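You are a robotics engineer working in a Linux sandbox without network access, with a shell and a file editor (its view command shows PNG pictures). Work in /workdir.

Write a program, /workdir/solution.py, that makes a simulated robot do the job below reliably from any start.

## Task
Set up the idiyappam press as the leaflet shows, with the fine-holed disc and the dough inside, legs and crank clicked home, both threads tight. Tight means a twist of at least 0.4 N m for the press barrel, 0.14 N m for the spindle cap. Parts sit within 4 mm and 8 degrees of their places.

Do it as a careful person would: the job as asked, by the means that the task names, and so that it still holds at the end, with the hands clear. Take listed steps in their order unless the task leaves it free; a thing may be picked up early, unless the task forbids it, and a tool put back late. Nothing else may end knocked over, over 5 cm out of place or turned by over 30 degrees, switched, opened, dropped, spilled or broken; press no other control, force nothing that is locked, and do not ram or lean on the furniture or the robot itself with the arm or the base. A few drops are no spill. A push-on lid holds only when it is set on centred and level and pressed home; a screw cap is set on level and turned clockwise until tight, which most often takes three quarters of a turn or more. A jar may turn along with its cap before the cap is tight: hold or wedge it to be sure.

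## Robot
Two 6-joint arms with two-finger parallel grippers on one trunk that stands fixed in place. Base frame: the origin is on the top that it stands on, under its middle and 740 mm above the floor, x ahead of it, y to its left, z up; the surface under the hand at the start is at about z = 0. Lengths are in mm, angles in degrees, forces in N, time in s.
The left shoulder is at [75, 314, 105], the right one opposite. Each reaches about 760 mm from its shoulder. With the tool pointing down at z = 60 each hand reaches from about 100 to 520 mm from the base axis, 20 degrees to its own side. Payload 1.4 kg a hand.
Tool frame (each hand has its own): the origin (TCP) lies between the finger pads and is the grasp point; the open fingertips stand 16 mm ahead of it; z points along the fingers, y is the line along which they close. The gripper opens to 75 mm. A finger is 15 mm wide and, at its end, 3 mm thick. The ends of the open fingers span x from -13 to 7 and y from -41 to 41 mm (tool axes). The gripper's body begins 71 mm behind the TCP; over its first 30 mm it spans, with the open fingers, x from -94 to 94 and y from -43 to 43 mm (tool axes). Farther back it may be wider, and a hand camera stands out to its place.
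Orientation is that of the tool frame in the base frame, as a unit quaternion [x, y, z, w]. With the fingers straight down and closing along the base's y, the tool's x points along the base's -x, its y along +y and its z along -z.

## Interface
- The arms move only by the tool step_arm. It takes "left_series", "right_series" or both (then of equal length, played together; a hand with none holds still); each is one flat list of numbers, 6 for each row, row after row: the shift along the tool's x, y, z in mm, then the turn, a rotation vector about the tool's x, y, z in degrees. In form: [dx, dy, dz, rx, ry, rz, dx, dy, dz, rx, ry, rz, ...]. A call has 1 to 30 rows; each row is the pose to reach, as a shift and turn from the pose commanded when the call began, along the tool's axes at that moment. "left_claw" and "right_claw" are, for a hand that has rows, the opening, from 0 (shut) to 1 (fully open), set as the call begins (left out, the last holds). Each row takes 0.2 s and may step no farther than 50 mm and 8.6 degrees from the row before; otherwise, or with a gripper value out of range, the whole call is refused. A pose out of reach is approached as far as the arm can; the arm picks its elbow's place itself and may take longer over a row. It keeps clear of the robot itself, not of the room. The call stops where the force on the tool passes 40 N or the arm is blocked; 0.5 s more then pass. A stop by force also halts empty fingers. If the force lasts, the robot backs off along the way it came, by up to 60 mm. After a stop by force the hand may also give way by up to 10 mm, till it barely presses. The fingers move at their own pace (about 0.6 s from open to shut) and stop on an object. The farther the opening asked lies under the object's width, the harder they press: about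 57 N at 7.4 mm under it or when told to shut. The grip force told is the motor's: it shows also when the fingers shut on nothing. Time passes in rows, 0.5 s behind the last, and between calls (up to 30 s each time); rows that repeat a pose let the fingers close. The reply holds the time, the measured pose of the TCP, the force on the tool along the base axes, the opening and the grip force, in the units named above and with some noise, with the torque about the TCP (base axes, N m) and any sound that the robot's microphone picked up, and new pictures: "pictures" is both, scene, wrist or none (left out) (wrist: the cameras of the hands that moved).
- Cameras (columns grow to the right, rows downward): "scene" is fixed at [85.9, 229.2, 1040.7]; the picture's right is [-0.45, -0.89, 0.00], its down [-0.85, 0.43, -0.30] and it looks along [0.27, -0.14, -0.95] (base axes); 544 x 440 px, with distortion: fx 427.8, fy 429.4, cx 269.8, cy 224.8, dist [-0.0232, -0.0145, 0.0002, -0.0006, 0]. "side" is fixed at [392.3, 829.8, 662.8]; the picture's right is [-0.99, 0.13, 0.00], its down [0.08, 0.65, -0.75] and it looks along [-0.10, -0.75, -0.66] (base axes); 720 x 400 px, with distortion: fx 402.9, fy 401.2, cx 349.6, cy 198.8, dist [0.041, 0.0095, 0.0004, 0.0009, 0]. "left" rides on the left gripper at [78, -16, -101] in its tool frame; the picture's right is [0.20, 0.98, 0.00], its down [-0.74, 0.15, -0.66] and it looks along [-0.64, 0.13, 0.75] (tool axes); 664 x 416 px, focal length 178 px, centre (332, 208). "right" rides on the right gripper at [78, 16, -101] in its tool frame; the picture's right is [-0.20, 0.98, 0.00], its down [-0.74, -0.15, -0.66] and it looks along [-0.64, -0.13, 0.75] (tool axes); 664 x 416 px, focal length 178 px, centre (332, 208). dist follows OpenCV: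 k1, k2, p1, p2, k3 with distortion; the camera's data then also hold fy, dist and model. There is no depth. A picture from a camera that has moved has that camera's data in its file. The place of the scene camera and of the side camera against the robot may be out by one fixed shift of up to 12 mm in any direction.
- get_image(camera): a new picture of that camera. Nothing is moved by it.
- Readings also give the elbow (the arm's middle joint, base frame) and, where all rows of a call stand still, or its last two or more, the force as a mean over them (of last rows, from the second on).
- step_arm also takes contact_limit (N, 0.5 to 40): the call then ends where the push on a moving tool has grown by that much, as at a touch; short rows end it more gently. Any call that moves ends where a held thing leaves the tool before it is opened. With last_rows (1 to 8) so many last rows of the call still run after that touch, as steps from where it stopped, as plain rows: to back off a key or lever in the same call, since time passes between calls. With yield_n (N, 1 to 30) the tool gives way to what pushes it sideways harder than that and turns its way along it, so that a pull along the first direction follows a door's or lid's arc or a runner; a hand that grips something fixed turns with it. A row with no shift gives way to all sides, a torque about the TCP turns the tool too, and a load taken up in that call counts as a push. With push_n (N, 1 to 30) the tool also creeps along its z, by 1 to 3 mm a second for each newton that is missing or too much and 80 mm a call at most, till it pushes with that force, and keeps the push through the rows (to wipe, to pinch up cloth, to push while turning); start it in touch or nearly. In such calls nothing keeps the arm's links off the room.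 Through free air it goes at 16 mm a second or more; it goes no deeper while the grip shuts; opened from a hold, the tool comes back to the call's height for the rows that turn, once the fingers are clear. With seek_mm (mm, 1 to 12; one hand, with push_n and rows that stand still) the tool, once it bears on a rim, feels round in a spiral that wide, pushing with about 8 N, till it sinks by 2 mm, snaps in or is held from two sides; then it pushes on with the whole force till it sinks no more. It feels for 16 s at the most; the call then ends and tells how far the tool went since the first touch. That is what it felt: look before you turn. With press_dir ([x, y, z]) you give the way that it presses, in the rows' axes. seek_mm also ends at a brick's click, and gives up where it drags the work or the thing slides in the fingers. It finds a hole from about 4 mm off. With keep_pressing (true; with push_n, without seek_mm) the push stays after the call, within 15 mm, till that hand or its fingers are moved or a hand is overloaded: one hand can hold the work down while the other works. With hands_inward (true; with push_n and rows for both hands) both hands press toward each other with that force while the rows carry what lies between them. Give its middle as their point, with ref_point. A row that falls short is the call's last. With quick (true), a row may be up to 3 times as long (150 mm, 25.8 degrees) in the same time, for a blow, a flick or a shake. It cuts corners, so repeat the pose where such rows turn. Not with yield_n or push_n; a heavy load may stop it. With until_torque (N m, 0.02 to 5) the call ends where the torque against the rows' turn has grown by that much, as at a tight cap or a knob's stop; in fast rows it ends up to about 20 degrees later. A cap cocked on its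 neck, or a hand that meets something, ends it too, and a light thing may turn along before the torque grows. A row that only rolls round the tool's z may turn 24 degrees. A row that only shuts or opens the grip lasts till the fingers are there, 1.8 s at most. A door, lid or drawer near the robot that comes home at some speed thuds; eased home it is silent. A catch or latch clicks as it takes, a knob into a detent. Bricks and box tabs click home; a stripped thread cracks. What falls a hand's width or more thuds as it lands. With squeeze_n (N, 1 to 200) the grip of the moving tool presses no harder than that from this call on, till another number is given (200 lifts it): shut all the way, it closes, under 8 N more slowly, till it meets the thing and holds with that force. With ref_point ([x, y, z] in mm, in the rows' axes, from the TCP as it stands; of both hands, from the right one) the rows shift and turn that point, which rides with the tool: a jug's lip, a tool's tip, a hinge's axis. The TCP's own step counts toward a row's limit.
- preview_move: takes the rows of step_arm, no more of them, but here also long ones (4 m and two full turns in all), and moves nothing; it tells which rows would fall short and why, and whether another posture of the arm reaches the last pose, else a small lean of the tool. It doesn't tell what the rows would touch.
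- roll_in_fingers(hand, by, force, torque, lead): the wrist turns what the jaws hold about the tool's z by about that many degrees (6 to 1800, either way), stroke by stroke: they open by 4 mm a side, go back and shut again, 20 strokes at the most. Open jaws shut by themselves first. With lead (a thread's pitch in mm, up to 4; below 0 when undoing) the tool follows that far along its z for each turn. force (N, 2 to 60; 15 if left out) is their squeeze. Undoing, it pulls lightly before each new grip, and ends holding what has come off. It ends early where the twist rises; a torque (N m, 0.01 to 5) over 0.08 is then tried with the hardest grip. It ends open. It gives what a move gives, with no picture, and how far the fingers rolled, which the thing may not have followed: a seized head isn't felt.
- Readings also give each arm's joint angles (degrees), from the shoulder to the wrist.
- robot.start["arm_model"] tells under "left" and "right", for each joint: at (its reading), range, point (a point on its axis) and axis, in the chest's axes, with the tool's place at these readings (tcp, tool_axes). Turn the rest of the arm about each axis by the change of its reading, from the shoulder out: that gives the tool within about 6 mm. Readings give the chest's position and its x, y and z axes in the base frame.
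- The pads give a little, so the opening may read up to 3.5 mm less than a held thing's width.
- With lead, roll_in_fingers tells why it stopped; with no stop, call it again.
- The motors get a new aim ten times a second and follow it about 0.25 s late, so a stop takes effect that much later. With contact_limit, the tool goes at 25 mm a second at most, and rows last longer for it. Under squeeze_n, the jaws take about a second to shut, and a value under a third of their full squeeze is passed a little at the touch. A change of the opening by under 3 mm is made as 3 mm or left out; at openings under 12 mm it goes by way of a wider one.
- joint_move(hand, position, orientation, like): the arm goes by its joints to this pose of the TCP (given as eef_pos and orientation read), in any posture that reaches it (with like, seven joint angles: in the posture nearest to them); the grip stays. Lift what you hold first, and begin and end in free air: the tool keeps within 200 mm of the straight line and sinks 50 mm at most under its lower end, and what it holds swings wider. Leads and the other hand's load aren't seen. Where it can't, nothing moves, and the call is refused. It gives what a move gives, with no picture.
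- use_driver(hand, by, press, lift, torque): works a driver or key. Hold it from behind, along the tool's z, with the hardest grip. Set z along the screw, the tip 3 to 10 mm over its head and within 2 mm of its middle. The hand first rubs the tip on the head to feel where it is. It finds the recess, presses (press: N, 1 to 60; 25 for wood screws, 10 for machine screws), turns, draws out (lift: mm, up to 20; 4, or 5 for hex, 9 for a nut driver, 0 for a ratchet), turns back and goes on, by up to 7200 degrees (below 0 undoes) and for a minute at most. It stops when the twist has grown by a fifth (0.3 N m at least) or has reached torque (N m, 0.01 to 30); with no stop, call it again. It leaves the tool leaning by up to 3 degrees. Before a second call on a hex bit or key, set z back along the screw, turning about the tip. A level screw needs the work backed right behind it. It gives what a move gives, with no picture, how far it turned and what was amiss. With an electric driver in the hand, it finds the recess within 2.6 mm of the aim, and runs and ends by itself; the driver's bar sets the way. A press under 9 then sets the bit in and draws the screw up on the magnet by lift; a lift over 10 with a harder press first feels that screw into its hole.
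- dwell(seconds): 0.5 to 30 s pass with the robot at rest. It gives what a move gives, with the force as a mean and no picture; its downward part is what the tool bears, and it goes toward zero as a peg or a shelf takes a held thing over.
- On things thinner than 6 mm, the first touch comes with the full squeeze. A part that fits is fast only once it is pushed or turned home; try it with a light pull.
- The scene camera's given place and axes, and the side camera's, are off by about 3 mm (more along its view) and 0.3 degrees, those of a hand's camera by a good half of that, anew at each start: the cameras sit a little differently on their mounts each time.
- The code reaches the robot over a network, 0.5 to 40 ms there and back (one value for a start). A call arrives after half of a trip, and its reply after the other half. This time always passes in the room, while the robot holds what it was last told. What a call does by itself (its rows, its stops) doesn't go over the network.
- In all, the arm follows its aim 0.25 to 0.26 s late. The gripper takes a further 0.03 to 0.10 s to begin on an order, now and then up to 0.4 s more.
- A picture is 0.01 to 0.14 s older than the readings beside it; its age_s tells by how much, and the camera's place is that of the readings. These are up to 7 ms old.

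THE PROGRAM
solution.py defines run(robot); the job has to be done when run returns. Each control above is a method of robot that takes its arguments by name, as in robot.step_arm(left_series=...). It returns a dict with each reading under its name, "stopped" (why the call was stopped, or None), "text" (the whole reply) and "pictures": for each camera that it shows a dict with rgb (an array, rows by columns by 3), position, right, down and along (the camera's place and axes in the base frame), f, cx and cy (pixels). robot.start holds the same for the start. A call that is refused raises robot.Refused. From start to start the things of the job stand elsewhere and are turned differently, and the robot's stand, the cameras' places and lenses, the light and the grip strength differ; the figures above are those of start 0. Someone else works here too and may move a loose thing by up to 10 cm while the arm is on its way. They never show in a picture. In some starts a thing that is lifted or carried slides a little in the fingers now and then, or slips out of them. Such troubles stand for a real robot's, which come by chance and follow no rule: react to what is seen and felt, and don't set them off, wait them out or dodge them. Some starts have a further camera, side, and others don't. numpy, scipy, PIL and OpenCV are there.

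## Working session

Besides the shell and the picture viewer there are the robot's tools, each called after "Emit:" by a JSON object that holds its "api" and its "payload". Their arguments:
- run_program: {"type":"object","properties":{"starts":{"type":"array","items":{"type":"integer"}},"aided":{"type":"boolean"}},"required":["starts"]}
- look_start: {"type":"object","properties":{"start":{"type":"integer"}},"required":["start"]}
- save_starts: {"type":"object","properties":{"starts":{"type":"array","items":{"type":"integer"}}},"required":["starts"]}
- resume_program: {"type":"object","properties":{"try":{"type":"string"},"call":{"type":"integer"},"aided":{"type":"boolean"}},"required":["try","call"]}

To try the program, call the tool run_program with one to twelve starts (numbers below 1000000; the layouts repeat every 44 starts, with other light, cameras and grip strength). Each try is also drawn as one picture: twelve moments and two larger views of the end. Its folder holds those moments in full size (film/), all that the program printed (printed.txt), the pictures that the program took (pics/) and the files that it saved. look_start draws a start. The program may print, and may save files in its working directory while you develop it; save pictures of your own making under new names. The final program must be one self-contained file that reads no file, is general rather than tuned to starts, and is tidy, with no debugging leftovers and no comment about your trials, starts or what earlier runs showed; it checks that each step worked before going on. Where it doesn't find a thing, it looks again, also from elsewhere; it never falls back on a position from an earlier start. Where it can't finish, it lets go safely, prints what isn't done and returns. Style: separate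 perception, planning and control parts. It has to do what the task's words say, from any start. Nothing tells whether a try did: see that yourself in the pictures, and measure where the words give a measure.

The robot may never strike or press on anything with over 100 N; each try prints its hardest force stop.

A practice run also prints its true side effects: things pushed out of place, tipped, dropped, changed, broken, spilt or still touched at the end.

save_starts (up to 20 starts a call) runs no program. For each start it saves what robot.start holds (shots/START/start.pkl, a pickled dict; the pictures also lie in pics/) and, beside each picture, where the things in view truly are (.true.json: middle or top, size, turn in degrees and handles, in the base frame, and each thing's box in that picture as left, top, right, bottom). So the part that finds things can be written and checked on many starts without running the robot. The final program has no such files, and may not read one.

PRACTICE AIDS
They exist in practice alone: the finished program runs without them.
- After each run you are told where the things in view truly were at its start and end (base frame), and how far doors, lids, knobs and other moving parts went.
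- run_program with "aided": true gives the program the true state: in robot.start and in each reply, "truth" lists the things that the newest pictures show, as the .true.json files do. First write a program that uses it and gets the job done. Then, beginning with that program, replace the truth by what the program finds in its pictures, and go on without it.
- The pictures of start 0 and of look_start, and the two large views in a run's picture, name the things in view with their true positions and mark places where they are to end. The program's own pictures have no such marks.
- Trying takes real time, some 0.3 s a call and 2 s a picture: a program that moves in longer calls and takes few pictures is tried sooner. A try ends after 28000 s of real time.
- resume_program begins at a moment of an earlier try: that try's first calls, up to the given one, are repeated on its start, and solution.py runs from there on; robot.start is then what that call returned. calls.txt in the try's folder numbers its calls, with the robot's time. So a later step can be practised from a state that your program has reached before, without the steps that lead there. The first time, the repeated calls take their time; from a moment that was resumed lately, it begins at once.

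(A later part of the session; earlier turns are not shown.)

```bash
cd /workdir && cat src/s50_bench.py
```

```text
# ======================================================================================
# Perception: what is known of the table, and keeping it up to date
# ======================================================================================

class Setback(Exception):
    """Something did not go as meant; the step has to be looked at and tried again."""


# How many there are of each part, and the height of its foot as it is laid out on a tray.
KIT = {"bracket": (1, 4), "dish": (1, 4), "barrel": (1, 4), "cap": (1, 4), "disc": (3, 14),
       "piston": (1, 4), "dough": (1, 4), "crank": (1, 4), "leg": (3, 7)}
# What each part goes onto or into, in the leaflet's order.
HOSTS = {"leg": "board", "dish": "board", "bracket": "board", "disc": "bracket", "barrel": "bracket",
         "dough": "barrel", "piston": "barrel", "cap": "barrel", "crank": "cap"}
TRAY_FLOOR, BOARD_TOP = 4.0, 20.0
PRESS_PLAY = (1.5, 1.5, 0, 0, 0, 2)          # how far the press may shift and turn between two pictures
FOUND = 0.4                                  # match over several views from which a thing counts as found
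SEEN = 0.3                                   # match in one view from which a thing counts as still there
GLIMPSED = 0.17                              # the same for a thing that is half hidden
INSIDE = {"dough": GLIMPSED, "disc": SEEN}   # the same for the parts that sit deep in the press
FINE_HOLES = 0.19                            # coarseness below which a disc is the fine-holed one


class Bench:
    """The trays, the press as far as it is built (the board first), and the loose parts."""

    def __init__(self, scene, leaflet):
        self.leaflet, self.first_scene = leaflet, scene
        self.table = grid(((-400, -600), (20, 600)), 20.0, leaflet.pose)
        scene.rig.learn_table([scene], self.table)
        places = grid(((-380, -400), (-40, 400)), 4.0, leaflet.pose)
        quality, board = best_first(standing([scene], "board", places, [], 3))[0]
        if quality < FOUND:
            raise Setback("the board is not in sight")
        square = yaw_of(leaflet.pose) - 90
        board.pose = upright(board.place, square + wrap(yaw_of(board.pose) - square, 120))
        self.press, self.loose, self.spares = [board], [], []
        self.trays = find_trays([scene], self.frame)
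        self.holes = sorted(LEG_SPOTS, key=lambda spot: -apply(board.pose, spot) @ self.frame[:3, 0])
        self.stands = []                   # the wooden blocks on which the legs and the discs are laid out
        self.doubted = set()               # things that were once thought to have been moved
        self.misses = []                   # poses in which the fingers shut on nothing
        fit([scene], self.things, [on_table(thing, 5, 2) for thing in self.things], (3, 2), [scene.rig])

    @property
    def board(self):
        return self.press[0]

    @property
    def frame(self):
        """At the board, with x toward the wall."""
        return upright(self.board.place, yaw_of(self.leaflet.pose))

    @property
    def things(self):
        return self.trays + self.press + self.loose + self.spares

    def fitted(self, kind):
        return [thing for thing in self.press if thing.kind == kind]

    def without(self, *things):
        return [thing for thing in self.things if thing not in things]

    def on_board(self, thing):
        return norm((thing.place - self.board.place)[:2]) < 80

    def on_stand(self, thing):
        return thing.place[2] > TRAY_FLOOR + 6 and any(norm((thing.place - stand.place)[:2]) < 10
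                                                      for stand in self.stands)

    def area(self, border, step):
        """Places over the trays and the board, and over a border round them."""
        points = np.vstack([thing.skin() for thing in (*self.trays, self.board)])
        points = apply(inverse(self.frame), points)[:, :2]
        return grid((points.min(0) - border, points.max(0) + border), step, self.frame)

    def goal(self, kind):
        """The pose that the next part of a kind is to have; of the legs, the farthest goes first."""
        place = self.fitted(HOSTS[kind])[0].place
        if kind == "leg":
            place = next(hole for hole in apply(self.board.pose, self.holes)
                         if all(norm(leg.place - hole) > LEG_CIRCLE for leg in self.fitted(kind)))
        return upright((*place[:2], HANDLING[kind].home), yaw_of(self.board.pose) + 13 * (kind == "barrel"))

    def seat_of(self, part):
        """The pose of a part when it has been let go in its place."""
        how = HANDLING[part.kind]
        height = how.let_go if part.kind in THREADS else how.home
        return upright((*self.goal(part.kind)[:2, 3], height), yaw_of(part.pose))

    def seated(self, kind):
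        """A part of a kind as it would sit if it had fallen into its place."""
        return Thing(kind, self.seat_of(Thing(kind, self.board.pose)))

    def obstacles(self, *left_out):
        """All that stands on the table; a missing part may be sitting in the press."""
        unseen = [self.seated(kind) for kind, host in HOSTS.items()
                  if self.missing(kind) and self.fitted(host)]
        return self.without(*left_out) + self.stands + unseen

    def seat(self, part):
        part.pose = self.seat_of(part)
        self.loose = [thing for thing in self.loose if thing is not part]
        self.press.append(part)

    # ---- the whole table, from many views ----

    def calibrate(self, rig, views, scene):
        """Finds a first estimate of an arm's errors from the outlines of the trays and the board."""
        rig.learn_table(views, self.table[sample(scene.map("pale"), scene.project(self.table)) > 128])
        marks = self.trays + [self.board]

        def trial(guess):
            rig.errors = guess.copy()
            for view in views:
                view.jitter[:] = 0
                view.update()
            fit(views, marks, [], (60, 45, 30, 20, 12), [rig], jitter=0.3)
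            fit(views, marks, [], (8, 5, 3), [rig], jitter=1.0)
            return np.median([match(views, mark) for mark in marks])

        tried = []
        for guess in [np.zeros(18), *np.random.default_rng(0).normal(size=(10, 18)) * rig.spread * 0.7]:
            tried.append((trial(guess), guess))
            if tried[-1][0] > FOUND + 0.1:
                return
        if trial(best_first(tried)[0][1]) < FOUND:
            raise Setback("a hand's pictures do not agree with the scene camera's")

    def find_trays_again(self, views):
        """Refits the trays, and searches for them anew unless the views bear both out."""
        if min(fit_tray(views, tray, self.things) for tray in self.trays) < FOUND:
            self.trays = find_trays(views, self.frame)

    def find_leaflet_again(self, views):
        places = grid(((100, -120), (300, 120)), 6.0, self.frame)
        self.leaflet = find_leaflet(views, places, [yaw_of(self.frame)], self.things)[1]

    def adjust(self, views, reaches, rigs=()):
        """Fits all things, and the errors of some rigs, to all views at once."""
        freedoms = [on_table(thing, 4, 2) for thing in self.without(*self.press)]
        fit(views, self.things, freedoms + [Freedom(self.press, (4, 4, 0, 0, 0, 2))], reaches, rigs,
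            jitter=1.0 if rigs else 2.0)

    def missing(self, kind):
        return KIT[kind][0] - sum(thing.kind == kind for thing in self.things)

    def floors(self, step):
        """Places where a stray part may be: on the table, on a tray, on the board or the legs' stand."""
        places = self.area(100, step)
        high = [self.board] + [stand for stand in self.stands if stand.kind == "leg stand"]
        for thing in self.trays + high:
            hull = thing.shape.solids[0].hull
            local = apply(inverse(thing.pose), places) * (1, 1, 0) + hull.centre * UP
            places[hull.distance(local) < 0, 2] = BOARD_TOP if thing in high else TRAY_FLOOR
        return [places[places[:, 2] == height] for height in (0, TRAY_FLOOR, BOARD_TOP)]

    def bare_spots(self):
        """Places on the table itself in the middle, where they are in plain sight."""
        spots = self.floors(30.0)[0]
        right, left = (tray.place @ self.frame[:3, 1] for tray in self.trays)
        across = spots @ self.frame[:3, 1]
        return spots[(across > right) & (across < left) & (spots[:, 0] > 140)]

    def note_stands(self):
        """Takes it that each leg and each disc lies on a stand, set square on its tray."""
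        for thing in self.things:
            if f"{thing.kind} stand" in SHAPES:
                tray = min(self.trays, key=lambda tray: norm(tray.place - thing.place))
                square = upright(thing.place * (1, 1, 0), yaw_of(tray.pose))
                self.stands.append(Thing(f"{thing.kind} stand", square))

    def find_kit(self, views, floors=(), doubt=0.0):
        """Searches for the missing parts: as they are laid out and, on some floors, as dropped."""
        for kind in filter(self.missing, KIT):
            count, trays = self.missing(kind) + 2, self.area(20, 4.0) + KIT[kind][1] * UP
            found = standing(views, kind, trays, self.things, count)
            found += [(quality - doubt, thing) for places in floors
                      for quality, thing in dropped(views, kind, places, self.things, count)]
            for quality, thing in best_first(found):
                if (quality > FOUND and self.missing(kind)
                        and not any(map(thing.overlaps, self.loose + self.spares))):
                    (self.spares if kind == "disc" else self.loose).append(thing)

    def choose_disc(self, views):
        """Picks the fine-holed disc out of the spares, unless it is known already."""
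        if self.spares and all(thing.kind != "disc" for thing in self.loose + self.press):
            holes = {disc: coarseness(views, disc, self.things) for disc in self.spares}
            finest = min(holes, key=holes.get)
            if holes[finest] < FINE_HOLES:
                self.spares.remove(finest)
                self.loose.append(finest)

    def take_stock(self, views, scene):
        """Checks everything against new views, and searches for what is no longer where it was."""
        fit(views, self.things, [], (6, 4), jitter=2.0)
        self.find_trays_again(views)
        self.adjust(views, (3, 2))
        if match(views, self.board, self.things) < SEEN:
            found = standing(views, "board", grid(((-130, -130), (130, 130)), 4.0, self.frame), [], 3)
            self.find_press(views, best_first(found)[0][1].place, range(-180, 180, 10))
        gone = [thing for thing in self.things if match(views, thing, self.things) < FOUND]
        self.loose = [thing for thing in self.loose if thing not in gone]
        self.spares = [thing for thing in self.spares if thing not in gone]
        floors = self.floors(4.0)
        self.find_kit(views, [changed(self.first_scene, scene, places) for places in floors], 0.08)
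        self.find_kit(views, floors, 0.18)
        self.adjust(views, (2, 1.5))
        self.choose_disc(views)

    # ---- close up, from one view ----

    def sight(self, view, subjects, spread, held=()):
        """Refits some things and, by what stands around, the view; tells how well they match."""
        landmarks = [thing for thing in self.without(*subjects, *held)
                     if thing.kind == "tray" or norm((thing.place - view.eye)[:2]) < 300]

        def trial(reaches):
            fit([view], subjects + landmarks, [Freedom(subjects, spread)], reaches, others=held, jitter=3.0)
            return max(match([view], thing, [*self.things, *held]) for thing in subjects)

        return best_fit([view], subjects, trial, ((4, 2.5, 1.5), (8, 5, 3, 1.5)), enough=0.45)

    def sight_part(self, view, part):
        if self.sight(view, [part], (2, 2, 0.3, 0, 0, 3 * (part.fallen or part.shape.period > 0))) < SEEN:
            raise Setback(f"the {part.kind} is not where it was")

    def sight_press(self, view, held=()):
        if self.sight(view, self.press, PRESS_PLAY, held) < SEEN:
            raise Setback("the press is not where it was")

    def sight_neighbours(self, view, part):
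        """Checks that nothing in plain sight near a part has been moved."""
        for thing in set(self.loose + self.spares) - self.doubted - {part}:
            if (norm(thing.place - part.place) < 200
                    and view.visible(thing.skin(), self.without(thing)).all()
                    and match([view], thing, self.things) < GLIMPSED):
                self.doubted.add(thing)
                raise Setback(f"the {thing.kind} has been moved")

    def find_press(self, views, centre, turns):
        """Fits the press anew about a centre, from several guesses of how far it has turned."""
        def trial(turn):
            motion = upright((*centre[:2], 0), turn) @ pose(-self.board.place * (1, 1, 0))
            for thing in self.press:
                thing.pose = motion @ thing.pose
            fit(views, self.press, [Freedom(self.press, (3, 3, 0, 0, 0, 4))], (6, 4, 2.5))
            return sum(match(views, thing, self.things) for thing in self.press)

        best_fit(views, self.press, trial, turns)

    def sight_screwed(self, view, part, centre):
        """Finds the press again after screwing, which may have dragged it round a little."""
        yaw = yaw_of(part.pose)
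        self.find_press([view], centre, range(0, -30, -4))
        self.sight_press(view)
        part.pose = upright(part.place, yaw)
        self.sight_part(view, part)

    def sight_fitted(self, view, part, turns=(0,)):
        """Refits a part that sits in the press, and tells how well it matches."""
        flat = part.kind == "dish"
        spread = (2, 2, 0, 0, 0, 0) if flat else (2, 2, 2, 2, 2, 4 * bool(part.shape.period))
        shifts = [np.zeros(3)] + flat * [polar(4, angle) for angle in range(0, 360, 60)]

        def trial(start):
            part.pose = part.pose @ upright(*start)
            fit([view], [part], [Freedom([part], spread)], (4, 2.5, 1.5), others=self.press)
            return match([view], part, self.press)

        return best_fit([view], [part], trial, itertools.product(shifts, turns))

    def confirm(self, view, part):
        """Checks the part that was seated last; one that has not clicked must show in its place."""
        self.press.remove(part)
        self.sight(view, self.press, PRESS_PLAY, [part])
        seen = Thing(part.kind, self.seat_of(part))
        quality = self.sight_fitted(view, seen)
        off = norm((seen.place - self.seat_of(part)[:3, 3])[:2]) > 2.8
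        if quality < INSIDE.get(part.kind, FOUND) and part.kind not in CLICKING:
            raise Setback(f"the {part.kind} does not show in its place")
        if off and part.kind == "dish":
            self.loose.append(seen)
            raise Setback("the dish sits off its place")
        self.seat(part)
        if quality > SEEN and not off and part.kind != "leg":
            part.pose = upright((*seen.place[:2], part.place[2]), yaw_of(seen.pose))

    def find_inside(self, view, kind):
        """Tells whether a part has fallen into its place; one that has to click is still loose there."""
        part = self.seated(kind)
        turns = np.arange(0, part.shape.period or 1, 15)
        if self.sight_fitted(view, part, turns) < INSIDE.get(kind, FOUND):
            return False
        if kind in CLICKING:
            part.pose = upright(part.place, yaw_of(part.pose))
            self.loose.append(part)
        else:
            self.seat(part)
            self.confirm(view, part)
        return True


def sight_held(view, kind, grip, doubt):
    """Fits a part in the fingers as it was taken, and as it may have slid or swung since.

    A slide must show the more clearly the longer it is, and by a margin unless the grip is in doubt.
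    Gives the match and the part's pose in the tool's frame.
    """
    part = Thing("squeezed dough" if kind == "dough" else kind, grip)
    frame = upright(apply(view.tool, TIP), heading_of(view.tool))
    by_wall = np.array([0.8, 0.4, 0.5, 2.6, 1.5, 1.0]) * bool(HANDLING[kind].offset)

    def refit(sink, swing, spread, reach):
        part.pose = frame @ pose(-sink * UP, rot([0, swing, 0])) @ inverse(frame) @ view.tool @ grip
        fit([view], [part], [Freedom([part], spread + by_wall, frame)], (reach, 2, 1.5))
        return match([view], part), inverse(view.tool) @ part.pose

    def merit(entry):
        return entry[0] - 0.008 * norm(apply(entry[1] @ inverse(grip), TIP) - TIP)

    steady = refit(0, 0, (0.6, 0.3, 0.5, 0.4, 1, 0.5), 2.5)
    slid = max((refit(sink, swing, (1.2, 0.3, 1.5, 0.4, 2, 2.5), 4)
                for sink in (1, 4, 7, 11) for swing in (0, -5, 5, -11, 11)), key=merit)
    return slid if merit(slid) > steady[0] + (0.0 if doubt else 0.03) else steady
```

```bash
cd /workdir && cat src/s60_plan.py
```

```text
# ======================================================================================
# Planning: reach, free space and routes
# ======================================================================================

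def tool_at(point, heading, tilt):
    """The pose of the tool that has its tip at a point."""
    turn = tool_turn(heading, tilt)
    return pose(point - turn @ TIP, turn)


def radial(arm, point):
    return bearing(point - arm.kinematics.base)


def margin(arm, tool):
    return arm.kinematics.margin(arm.motors(tool))


def least_tilt(arm, spots, start=0.0, spare=3.0):
    """The least tilt at which the tip reaches all these points with their headings, or None."""
    for tilt in np.arange(start, 66, 2.0):
        if all(margin(arm, tool_at(point, heading, tilt)) > spare for point, heading in spots):
            return tilt
    return None


def column(centre, radius, height):
    return np.array([polar(radius, angle, z) + (*centre, 0)
                     for angle in range(0, 360, 15) for z in np.arange(0, height, 20)])


ROBOT_BODY = np.vstack([column((60, 300), 66, 180), column((60, -300), 66, 180),
                        column((-30, 0), 60, 500)])


class Space:
    """What stands in the way of a hand: things, the robot's body, the table, the leaflet, the wall."""

    LEAFLET_SLOPE, WALL = 0.52, 160.0

    def __init__(self, things, leaflet, half_width=210.0, floor=0.0, misses=()):
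        self.points = np.vstack([ROBOT_BODY] + [thing.skin() for thing in things])
        self.to_leaflet, self.half_width = inverse(leaflet), half_width
        self.floor, self.misses = floor, misses

    @classmethod
    def around(cls, bench, *left_out):
        return cls(bench.obstacles(*left_out), bench.leaflet.pose, misses=bench.misses)

    @classmethod
    def before(cls, leaflet):
        """As long as the table is unknown, the hands stay high and well in front of the leaflet."""
        return cls([], leaflet.pose @ pose((-30, 0, 0)), np.inf, floor=125)

    def plus(self, thing):
        space = copy.copy(self)
        space.points = np.vstack([self.points, thing.skin()])
        return space

    def missed(self, tool):
        """How often the fingers have shut on nothing in much the same pose."""
        return sum(norm(tool[:3, 3] - miss[:3, 3]) < 15 and abs(tool[:3, 1] @ miss[:3, 1]) > 0.9
                   for miss in self.misses)

    def pinched(self, tool, how):
        """Whether anything lies in the way of the fingers as they shut on a part."""
        x, y, z = abs(apply(inverse(tool), self.points)).T
        return ((x < 8) & (y > how.width / 2 + 1.5) & (y < how.opening / 2) & (z < 16)).any()

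    def clearance(self, tool, hulls, above=-np.inf):
        """Least distance of hulls on the tool from what is in the way above a height."""
        points = self.points[(norm(self.points - tool[:3, 3]) < 230) & (self.points[:, 2] > above)]
        least = 100.0
        for hull, frame in hulls:
            frame = tool @ frame
            x, y, z = apply(self.to_leaflet @ frame, hull.corners).T
            beside = max(y.min(), -y.max()) - self.half_width
            least = min(least, max((self.LEAFLET_SLOPE * z - x).min() - 8, beside), self.WALL - x.max())
            if self.floor > above:
                least = min(least, z.min() - self.floor)
            near = points[norm(points - apply(frame, hull.centre)) < hull.radius + least]
            if len(near):
                least = min(least, hull.distance(apply(inverse(frame), near)).min())
        return least


def hand_hulls(gap):
    return gripper_hulls(gap) + [(CAMERA_STALK, np.eye(4))]


LEEWAY = 32.0              # that a hand keeps from everything as it travels


def raised(arm, q, height, back):
    """Motor angles with the tip at a height at the least, and drawn back toward the arm's foot."""
    tool = arm.rig.chain(q)[2]
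    point = apply(tool, TIP)
    point[2] = max(point[2], height)
    point -= polar(back, radial(arm, point))
    tilt = least_tilt(arm, [(point, heading_of(tool))], tilt_of(tool), 1.0)
    return None if tilt is None else arm.motors(tool_at(point, heading_of(tool), tilt))


def tucked(q):
    """Motor angles with the hand drawn in and held high, on the same side of the arm's foot."""
    return np.array([q[0], -25, -20, 80, 0, q[5]])


def detours(arm, start, end):
    """Ways through the joints, as their corners: straight, by way of greater heights, or tucked in."""
    ways = [[start, end]]
    for height, back in itertools.product(range(100, 380, 40), (0, 110)):
        first, last = raised(arm, start, height, 0), raised(arm, end, height, back)
        options = [first], [last], [first, last], [first, tucked(start), tucked(end), last]
        ways += [[start, *vias, end] for vias in options if all(via is not None for via in vias)]
    return ways + [[start, tucked(start), tucked(end), end]]


def route(arm, space, hulls, start, end):
    """Corners of a short way through the joints that keeps clear, the more so the farther out."""
    def tool(q):
        return arm.rig.chain(q)[2]

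    ends = [(tool(q)[:3, 3], space.clearance(tool(q), hulls)) for q in (start, end)]
    touching = min(0.0, *(room for _, room in ends)) - 3

    def lack(corners):
        worst = 0.0
        for a, b in zip(corners, corners[1:]):
            for share in np.linspace(0, 1, 2 + int(abs(b - a).max() / 2.5))[1:]:
                here = tool(a + (b - a) * share)
                need = min(LEEWAY, *(room + 0.25 * norm(here[:3, 3] - at) for at, room in ends))
                clear = space.clearance(here, hulls)
                worst = max(worst, need - clear if clear > touching else np.inf)
                if worst >= best[0]:
                    return worst
        return worst

    best = np.inf, None
    for corners in sorted(detours(arm, start, end), key=lambda way: norm(np.diff(way, axis=0)).sum()):
        best = min(best, (lack(corners), corners), key=lambda entry: entry[0])
        if best[0] < 2.0:
            break
    if best[1] is None:
        raise Setback("the hand has no free way")
    return best[1][1:]


CLOSEST_REACH = 210.0      # from an arm's foot, at which its hand works freely


def has_room(arm, leaflet):
    """Whether an arm stands far enough from the wall to swing past it."""
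    return apply(inverse(leaflet.pose), arm.kinematics.base)[0] < -200


def rest_pose(arm):
    return arm.rig.chain(np.array([-78.0 * arm.sign, -10, -3, 81, 0, 0]))[2]


def survey_poses(arm, space, frame, count):
    """Poses from which a hand sees the board and the trays, with its joints as varied as can be."""
    options = []
    for x, y, swing, (z, lean) in itertools.product((-60, 0, 60), range(-330, 331, 55), (-50, 0, 50),
                                                    ((165, 0), (230, 0), (165, 28))):
        target = apply(frame, (x, y, z))
        heading = radial(arm, target) + swing
        point = target - polar(0.45 * z + 2 * lean, heading)
        if norm((point - arm.kinematics.base)[:2]) > CLOSEST_REACH and abs(heading) < 85:
            tilt = least_tilt(arm, [(point, heading)], lean, 5.0)
            tool = tool_at(point, heading, tilt or 0.0)
            if (tilt is not None and tilt < 31 and arm.motors(tool)[2] > -52
                    and space.clearance(tool, hand_hulls(75)) > 28):
                options.append(tool)
    angles = np.array([arm.motors(tool) for tool in options]) * (1, 1, 0.7, 2, 1.5, 0.5)
    chosen = [norm(np.array(options)[:, :2, 3] - apply(frame, (-70, 0, 0))[:2]).argmin()]
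    while len(chosen) < count:
        chosen.append(norm(angles[:, None] - angles[chosen]).min(1).argmax())
    return [options[i] for i in sorted(chosen, key=lambda i: arm.sign * angles[i, 0])]


HOVER = 45.0               # over a part before it is taken
ABOVE_ENTRY = 15.0         # over the press before a part goes in
STROKE = 96.0              # of the hand as it screws


@dataclass(frozen=True)
class Grasp:
    """Which arm takes a part, and how."""

    arm: object
    how: Handling
    heading: float
    tilt: float
    side: int = 1
    raised: float = 0.0        # of the tip, to keep the fingers off the table

    def tool(self, foot, turned=0.0):
        """The tool's pose when the part's foot is at a place and the part is turned by an angle."""
        how, heading = self.how, self.heading + turned
        point = foot + polar(self.side * how.offset, heading + 90, how.height)
        return (turn_about(point, polar(-self.side * how.flare, heading))
                @ tool_at(point, heading, self.tilt))

    def on(self, part, rise=0.0):
        """The tool's pose at a height over its grip on a part, however that leans."""
        height = self.how.height
        return self.tool(apply(part.pose, height * UP) + (self.raised + rise - height) * UP)


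def effort(arm, space, tool, gap, rise, push=0.0):
    """How awkward it is to come down by a height to a pose and to push there; inf if impossible."""
    low, high = arm.motors(tool), arm.motors(shifted(tool, rise * UP))
    lead = arm.lead(low, TIP, -push * UP)
    spare = min(arm.kinematics.margin(q) for q in (low, high, low + lead))
    if spare < 2.5 or min(apply(tool, hull.corners)[:, 2].min() for hull in (*PALM, CAMERA_STALK)) < 12:
        return np.inf
    fingertips = apply(tool, TIP)[2] - TIP_DEPTH
    room = min(space.clearance(shifted(tool, height * UP), hand_hulls(gap), fingertips + 1)
               for height in np.linspace(0, rise, 3))
    if room < 2:
        return np.inf
    return (2 * max(0, 12 - room) + 0.08 * abs(low[5]) + 0.4 * max(0, -40 - low[2])
            + max(0, 6 - spare) + 2 * max(0, abs(lead).max() - 15) + 25 * space.missed(tool))


def headings(arm, place):
    return radial(arm, place) + np.arange(-90, 91, 15)


def obstacles(bench, part):
    """What the hand must miss as it takes a part: all else, and the crank's own knob."""
    space = Space.around(bench, part)
    return space.plus(part) if part.kind == "crank" else space


def lift_of(bench, part):
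    """How far a part has to be lifted straight up to be free."""
    return max(HOVER, bench.on_board(part) * (HANDLING[part.kind].entry + ABOVE_ENTRY - part.place[2]))


def plan_transfer(arms, bench, part, goal):
    """The best grasp for taking a part to a goal, and the angle that it is turned by on the way."""
    how, space, lift = HANDLING[part.kind], obstacles(bench, part), lift_of(bench, part)
    foot = goal[:3, 3] * (1, 1, 0) + how.let_go * UP
    rise, period = how.entry + ABOVE_ENTRY - how.let_go, part.shape.period
    shortfall = 0.0 if bench.on_stand(part) else max(TIP_DEPTH - 1.5 - how.height, 0.0)
    best = np.inf, None, None
    for tilt, arm, side in itertools.product(range(4, 60, 3), arms, (1, -1)[:1 + bool(how.offset)]):
        if tilt >= best[0]:
            break

        @functools.cache
        def placing(heading):
            tool = Grasp(arm, how, heading, tilt, side).tool(foot)
            return effort(arm, space, tool, how.parting, rise, how.push)

        for heading in headings(arm, part.place):
            grasp = Grasp(arm, how, heading, tilt, side, shortfall)
            cost = tilt + effort(arm, space, grasp.on(part), how.opening, lift)
            if cost >= best[0] or space.pinched(grasp.on(part), how):
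                continue
            ends = []
            if period:
                turn = yaw_of(goal) - yaw_of(part.pose)
                ends += [(wrap(heading + turn + k), 0) for k in np.arange(0, 360, period)]
            if part.kind != "bracket":
                ends += [(end, 10 * bool(period)) for end in headings(arm, foot)]
            for end, penalty in ends:
                if cost + penalty + placing(end) < best[0]:
                    best = cost + penalty + placing(end), grasp, wrap(end - heading)
    if best[1] is None:
        raise Setback(f"no arm can bring the {part.kind} to its place")
    return best[1:]


def plan_regrip(arms, bench, part, push, stroke=0.0):
    """The best grasp for pushing a part of the press, or for turning it by a stroke."""
    how, space = HANDLING[part.kind], obstacles(bench, part)
    best = np.inf, None
    for tilt, arm in itertools.product(range(4, 60, 3), arms):
        if tilt >= best[0]:
            break
        for heading in headings(arm, part.place) + stroke / 2:
            grasp = Grasp(arm, how, heading, tilt)
            cost = tilt + max(effort(arm, space, grasp.tool(part.place, turned), how.opening, rise, push)
                              for turned, rise in ((0, 25), (-stroke / 2, 0), (-stroke - 12, 0)))
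            best = min(best, (cost, grasp), key=lambda entry: entry[0])
    if best[1] is None:
        raise Setback(f"no arm can get hold of the {part.kind}")
    return best[1]


def fallen_grasps(arms, space, part, leans, heights):
    """Grasps of a fallen part with the fingers leaning toward its foot, the easiest first."""
    with_part, options = space.plus(part), []
    lowest_tip = part.skin()[:, 2].min() + TIP_DEPTH + 2.5
    for arm, lean, height, way in itertools.product(arms, leans, heights, (1, -1)):
        how = replace(HANDLING[part.kind], height=height, **FALLS[part.kind].grip)
        heading = bearing(-way * part.pose[:3, 2])
        side = np.sign(part.pose[:3, 0] @ polar(1, heading + 90))
        shortfall = max(lowest_tip - apply(part.pose, height * UP)[2], 0)
        grasp = Grasp(arm, how, heading, way * lean, side, shortfall)
        if not space.pinched(grasp.on(part), how):
            cost = effort(arm, with_part, grasp.on(part), how.opening, HOVER)
            options.append((cost + 0.5 * abs(lean - leans[0]), grasp))
    return [grasp for cost, grasp in sorted(options, key=lambda entry: entry[0]) if cost < np.inf]


def set_downs(arms, bench, space, part, lean):
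    """Poses with a lean in which a part may be left; a leg stands only in its hole."""
    if part.kind == "leg" and lean == 0:
        return [bench.goal("leg") @ turn for turn in yaws(360, 20)]
    roll = Rotation.from_matrix(part.pose[:3, :3]).as_euler("ZYZ", degrees=True)[2]
    spots = [spot for spot in bench.bare_spots()
             if all(norm((spot - arm.kinematics.base)[:2]) > CLOSEST_REACH for arm in arms)]
    poses = [shifted(resting(part.kind, yaw, lean, roll), spot)
             for yaw in range(0, 360, 20) for spot in spots]
    return [end for end in poses if space.clearance(end, Thing(part.kind, np.eye(4)).hulls(), 0.5) > 22]


def plan_righting(arms, bench, part):
    """A grasp for a fallen part, and a pose to bring it to: standing, or else lying handier."""
    fall, space = FALLS[part.kind], Space.around(bench, part)
    steep = range(42, 26, -3), fall.heights[:1]
    anyhow = sorted(range(-42, 43, 6), key=abs), fall.heights
    ways = [(steep, fall.rights_itself), (anyhow, fall.lean)]
    propped = len(fall.props) > 1 and abs(lean_of(part.pose) - fall.lean) > 4
    for grips, lean in reversed(ways) if propped else ways:
        ends = [Thing(part.kind, end) for end in set_downs(arms, bench, space, part, lean)]
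        for grasp in fallen_grasps(arms, space, part, *grips)[:8]:
            hold, how = inverse(part.pose) @ grasp.on(part), grasp.how
            costs = [effort(grasp.arm, space.plus(end), end.pose @ hold, how.parting, HOVER,
                            how.push * bench.on_board(end)) for end in ends]
            for cost, end in sorted(zip(costs, ends), key=lambda entry: entry[0]):
                if cost < np.inf and (grips is steep or len(fallen_grasps(arms, space, end, *steep)) > 3):
                    return grasp, end
    raise Setback(f"no arm can stand the {part.kind} up")
```

```bash
cd /workdir && cat src/s70_control.py
```

```text
# ======================================================================================
# Control
# ======================================================================================

class Stopped(Setback):
    """A move was refused, or ended before its last row."""


class Arm:
    """One arm: the aim given to its motors, their readings, and the true pose of its tool."""

    OPENING = 75.0
    STIFFNESS = np.radians([80.0, 80.0, 80.0, 10.0, 10.0, 10.0])    # N m for each degree of lag
    FRICTION = np.array([0.24, 0.31, 0.43, 0.34, 0.3, 0.25])        # degrees of lag lost to friction
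    LOADED = np.array([0.0, 0.05, 0.0, 0.0, 0.0, 0.0])              # and more for each N m borne
    ELBOW_STEP = 4.0                                                # degrees in a row, at the most
    STRETCHED = -40.0                                               # elbow angle that settles slowly

    def __init__(self, body, name):
        self.body, self.name = body, name
        self.sign = 1 if name == "right" else -1
        self.kinematics = Kinematics((60, -300 * self.sign, 105))
        start = body.robot.start
        self.read(start)
        self.aim = self.joints.copy()
        self.rig = Rig(inverse(self.kinematics.tool(self.joints)) @ camera_pose(start["pictures"][name]),
                       self.kinematics)
        self.held, self.grip = None, None      # the part in the fingers, and its pose in the tool's frame
        self.taken = None                      # that pose as it was at first
        self.how, self.source = None, None     # its handling, and the pose that it was taken from
        self.adrift = True                     # whether the robot's aim may differ from the one kept here
        self.shut, self.squeeze = False, 200.0
        self.trim = np.zeros(6)                # joint errors that the last picture showed
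        self.learnt = np.zeros((2, 6))         # further lag met in each way of each joint

    @property
    def load(self):
        return HANDLING[self.held.kind].mass if self.held else 0.0

    def read(self, reply):
        """Takes in a reply; the joint angles are sharpened by the reading of the tool's pose."""
        def value(key):
            return np.array(reply[f"{self.name}_{key}"], float)

        angles = value("joint angles")[[0, 1, 3, 4, 5, 6]] - (0, 0, 90, 0, 90, 0)
        angles *= (self.sign, 1, 1, 1, self.sign, self.sign)
        tool = self.kinematics.tool(angles)
        miss = np.r_[value("eef_pos") - tool[:3, 3],
                     rotvec(Rotation.from_quat(value("orientation")).as_matrix() @ tool[:3, :3].T)]
        weight = np.repeat([0.4, 0.8], 3)
        rows = self.kinematics.jacobian(angles, tool[:3, 3]) * weight[:, None]
        self.joints = angles + np.linalg.solve(rows.T @ rows + np.eye(6), rows.T @ (miss * weight))
        self.gap = float(value("finger_gap"))
        self.force, self.torque = value("contact_force"), value("torque")

    def drag(self):
        """The way in which each motor pulls its link, from -1 to 1."""
        return np.tanh((self.aim - self.joints - self.lead(self.joints)) / 0.1)

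    def links(self):
        """Joint angles as the links stand, before the rig's constant errors."""
        return self.joints + self.rig.bend(self.joints, self.drag(), self.load)

    @property
    def tool(self):
        return self.rig.chain(self.links() + self.trim)[2]

    def foot_height(self):
        """How high the foot of the held part is."""
        return (self.tool @ self.grip)[2, 3]

    def motors(self, tool):
        """Motor angles that bring the tool to a true pose."""
        q = self.kinematics.joints(inverse(self.rig.foot()) @ tool) - self.rig.errors[:6] - self.trim
        return q - self.rig.bend(q, 0.0, self.load)

    def rows(self, aims):
        back = inverse(self.kinematics.tool(self.aim))
        steps = [back @ self.kinematics.tool(q) for q in aims]
        return [float(x) for step in steps for x in (*step[:3, 3], *rotvec(step))]

    def play(self, aims, gap=None, **options):
        """Sends the motors through a list of aims."""
        if gap is not None:
            self.shut = gap == 0
            options[f"{self.name}_claw"] = float(np.clip(gap / self.OPENING, 0, 1))
        aims = np.clip(aims, self.kinematics.LOW + 0.5, self.kinematics.HIGH - 0.5)
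        for first in range(0, len(aims), 30):
            part = aims[first:first + 30]
            options[f"{self.name}_series"] = self.rows(part)
            reply = self.body.call("step_arm", **options)
            self.aim = part[-1]
            if "left the tool" in (reply["stopped"] or ""):
                self.held = None
            if reply["stopped"] or "out of reach" in reply["text"]:
                self.aim, self.adrift = self.joints.copy(), True
                raise Stopped(reply["stopped"] or "a pose was out of reach")

    def set_fingers(self, gap, squeeze=200.0):
        options = {"squeeze_n": squeeze} if squeeze != self.squeeze else {}
        self.squeeze = squeeze
        self.play([self.aim] * (9 if squeeze < 60 else 5), gap, **options)

    def anchor(self):
        """In free air, makes the robot's aim and the one kept here the same."""
        tool = self.kinematics.tool(self.aim)
        self.body.call("joint_move", hand=self.name, position=tool[:3, 3].tolist(),
                       orientation=Rotation.from_matrix(tool[:3, :3]).as_quat().tolist())
        self.adrift = False

    def between(self, start, end, speed):
        """Aims from one to another, straight in the joints, no farther apart than speed (mm)."""
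        tools = [self.kinematics.tool(start + (end - start) * share) for share in np.linspace(0, 1, 9)]
        steps = [inverse(a) @ b for a, b in zip(tools, tools[1:])]
        count = 8 * max(max(norm(step[:3, 3]) / speed, norm(rotvec(step)) / min(speed / 4, 7.5))
                        for step in steps)
        count = int(np.ceil(max(count, abs(end - start)[2] / self.ELBOW_STEP, 1)))
        return [start + (end - start) * (i + 1) / count for i in range(count)]

    def follow(self, corners, speed=35.0, rest=1, **options):
        """Moves through a list of motor angles."""
        aims = [self.aim]
        for corner in corners:
            aims += self.between(aims[-1], corner, speed)
        self.play(aims[1:] + aims[-1:] * rest, **options)

    def lead(self, q, point=(0, 0, 0), force=(0, 0, 0), torque=(0, 0, 0)):
        """By how much the aim must lead the motors to bear the load and to exert a wrench."""
        points, axes, tool = self.rig.chain(q)
        weight = self.kinematics.gravity(q, self.load) - self.kinematics.gravity(q)
        push = np.cross(axes, apply(tool, point) - points) @ force / 1000
        return (push + axes @ torque - weight) / self.STIFFNESS

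    def aim_for(self, tool, *wrench):
        q = self.motors(tool)
        return q + self.lead(q, *wrench)

    def go(self, tools, speed=35.0, **options):
        """Moves through a list of true poses."""
        self.follow([self.aim_for(tool) for tool in tools], speed, **options)

    def approach(self, tool, point=TIP, speed=10.0, **options):
        """A short move to a true pose that allows for friction; a point of the tool is exact.

        The wrist joints jerk when they start, so small errors of theirs are left to the arm.
        """
        change = self.motors(tool) - self.motors(self.tool)
        spot = apply(self.kinematics.tool(self.joints), point)
        jacobian = self.kinematics.jacobian(self.joints, spot)[:3]
        left = change[3:] * (abs(change[3:]) < 0.6)
        change += np.r_[np.linalg.solve(jacobian[:, :3], jacobian[:, 3:] @ left), -left]
        moving = np.r_[norm(jacobian.T[:3]) * abs(change[:3]) > 0.3, change[3:] != 0]
        way = np.sign(change)
        goal = self.joints + change + self.rig.PLAY * (way - self.drag())
        side = (way > 0).astype(int), np.arange(6)
        friction = self.FRICTION + self.LOADED * abs(self.kinematics.gravity(goal, self.load))
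        aim = goal + self.lead(goal) + way * friction + self.learnt[side]
        self.follow([np.where(moving, aim, self.aim)], speed, **options)
        if abs(goal - self.joints)[moving].max(initial=0) < 1.0:
            self.learnt[side] = (self.learnt[side] + 0.3 * moving * (goal - self.joints)).clip(-0.5, 0.5)

    def settle(self, tool):
        """Approaches a pose till the tip is there or a little lower; tells whether it came near."""
        for _ in range(6):
            self.approach(tool)
            miss = apply(self.tool, TIP) - apply(tool, TIP)
            if norm(miss[:2]) < 2 and -3.5 < miss[2] < 1.5:
                break
        return norm(miss[:2]) < 5 and miss[2] < 3.5

    def press(self, tools, force, speed=12.0, **options):
        """Moves through true poses with a lead that presses down at the tip."""
        self.follow([self.aim_for(tool, TIP, -force * UP) for tool in tools], speed, **options)

    def rise(self, height):
        """Lifts the hand straight up, leaning it further where it would not reach otherwise."""
        tools, tool = [], self.tool
        for lift in np.linspace(0, height, 2 + int(height / 15))[1:]:
            point = apply(tool, TIP) + lift * UP
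            tilt = least_tilt(self, [(point, heading_of(tool))], tilt_of(tool), 1.0)
            if tilt is not None:
                lean = polar(tilt_of(tool) - tilt, heading_of(tool) + 90)
                tools.append(turn_about(point, lean) @ shifted(tool, lift * UP))
        self.go(tools, 15.0)

    def grips(self, width):
        return abs(self.gap - width) <= min(5.0, 0.8 * width)

    def check_grip(self, kind, width):
        if not self.grips(width):
            raise Setback(f"the fingers do not hold the {kind}")

    def hold(self, part, how):
        """Notes how a part sits between the fingers that have shut on it, and lined it up."""
        if not part.shape.period and not part.fallen:
            part.pose = part.pose @ upright((0, 0, 0), heading_of(self.tool) - yaw_of(part.pose))
        grip = inverse(self.tool) @ part.pose
        if not how.offset:
            centre, axis = apply(grip, how.height * UP), grip[:3, 2]
            grip = turn_about(centre, np.degrees(np.cross(axis, axis * (1, 0, 1)))) @ grip
            grip[1, 3] -= centre[1]
        self.held, self.how, self.grip, self.taken, self.source = part, how, grip, grip, part.pose

    def let_go(self, gap):
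        """Opens the fingers; if they come up against something, they are drawn up out of it first."""
        self.press([self.tool], 0.0)
        self.held = None
        self.set_fingers(gap, self.squeeze)
        if self.gap < min(gap, self.OPENING) - 5:
            self.set_fingers(max(self.gap - 3, 0), self.squeeze)
            self.rise(8)
            self.set_fingers(gap, self.squeeze)

    def view(self):
        """A new picture of the hand's camera; fitting it goes on to correct the arm's trim."""
        if self.joints[2] < self.STRETCHED:
            self.play([self.aim] * 4)
        view = View(self.body.picture(self.name), self.rig, self.links(), gripper_hulls(self.gap, grown=2))
        view.jitter = self.trim = self.trim.copy()
        view.update()
        return view


class TwistGauge:
    """Tells from an arm's torque readings (N m) how hard a thread resists."""

    def __init__(self, limit):
        self.limit, self.twist, self.passes = limit, 0.0, 0
        self.free = [0.12]                     # readings while the thread ran freely: the joints' friction

    def read(self, torque):
        self.twist = torque - np.median(self.free)
        self.passes += 3 if self.twist > 1.2 * self.limit else self.twist > self.limit
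        if not self.binding:
            self.free.append(torque)

    @property
    def binding(self):
        return self.twist > 0.13

    @property
    def tight(self):
        """Whether the twist has passed its limit three times, or once by far."""
        return self.passes >= 3


class Body:
    """The robot: both arms, the scene camera and the microphone."""

    def __init__(self, robot):
        self.robot, self.heard = robot, ""
        self.arms = [Arm(self, name) for name in ("left", "right")]
        self.scene_rig = Rig(camera_pose(robot.start["pictures"]["scene"]))

    def call(self, control, **arguments):
        try:
            reply = getattr(self.robot, control)(**arguments)
        except self.robot.Refused as refusal:
            raise Stopped(f"the robot refused a move: {refusal}") from None
        for arm in self.arms:
            arm.read(reply)
        self.heard += str(reply.get("heard") or "")
        return reply

    def picture(self, camera):
        return self.robot.get_image(camera=camera)["pictures"][camera]

    def scene(self):
        return View(self.picture("scene"), self.scene_rig)
```

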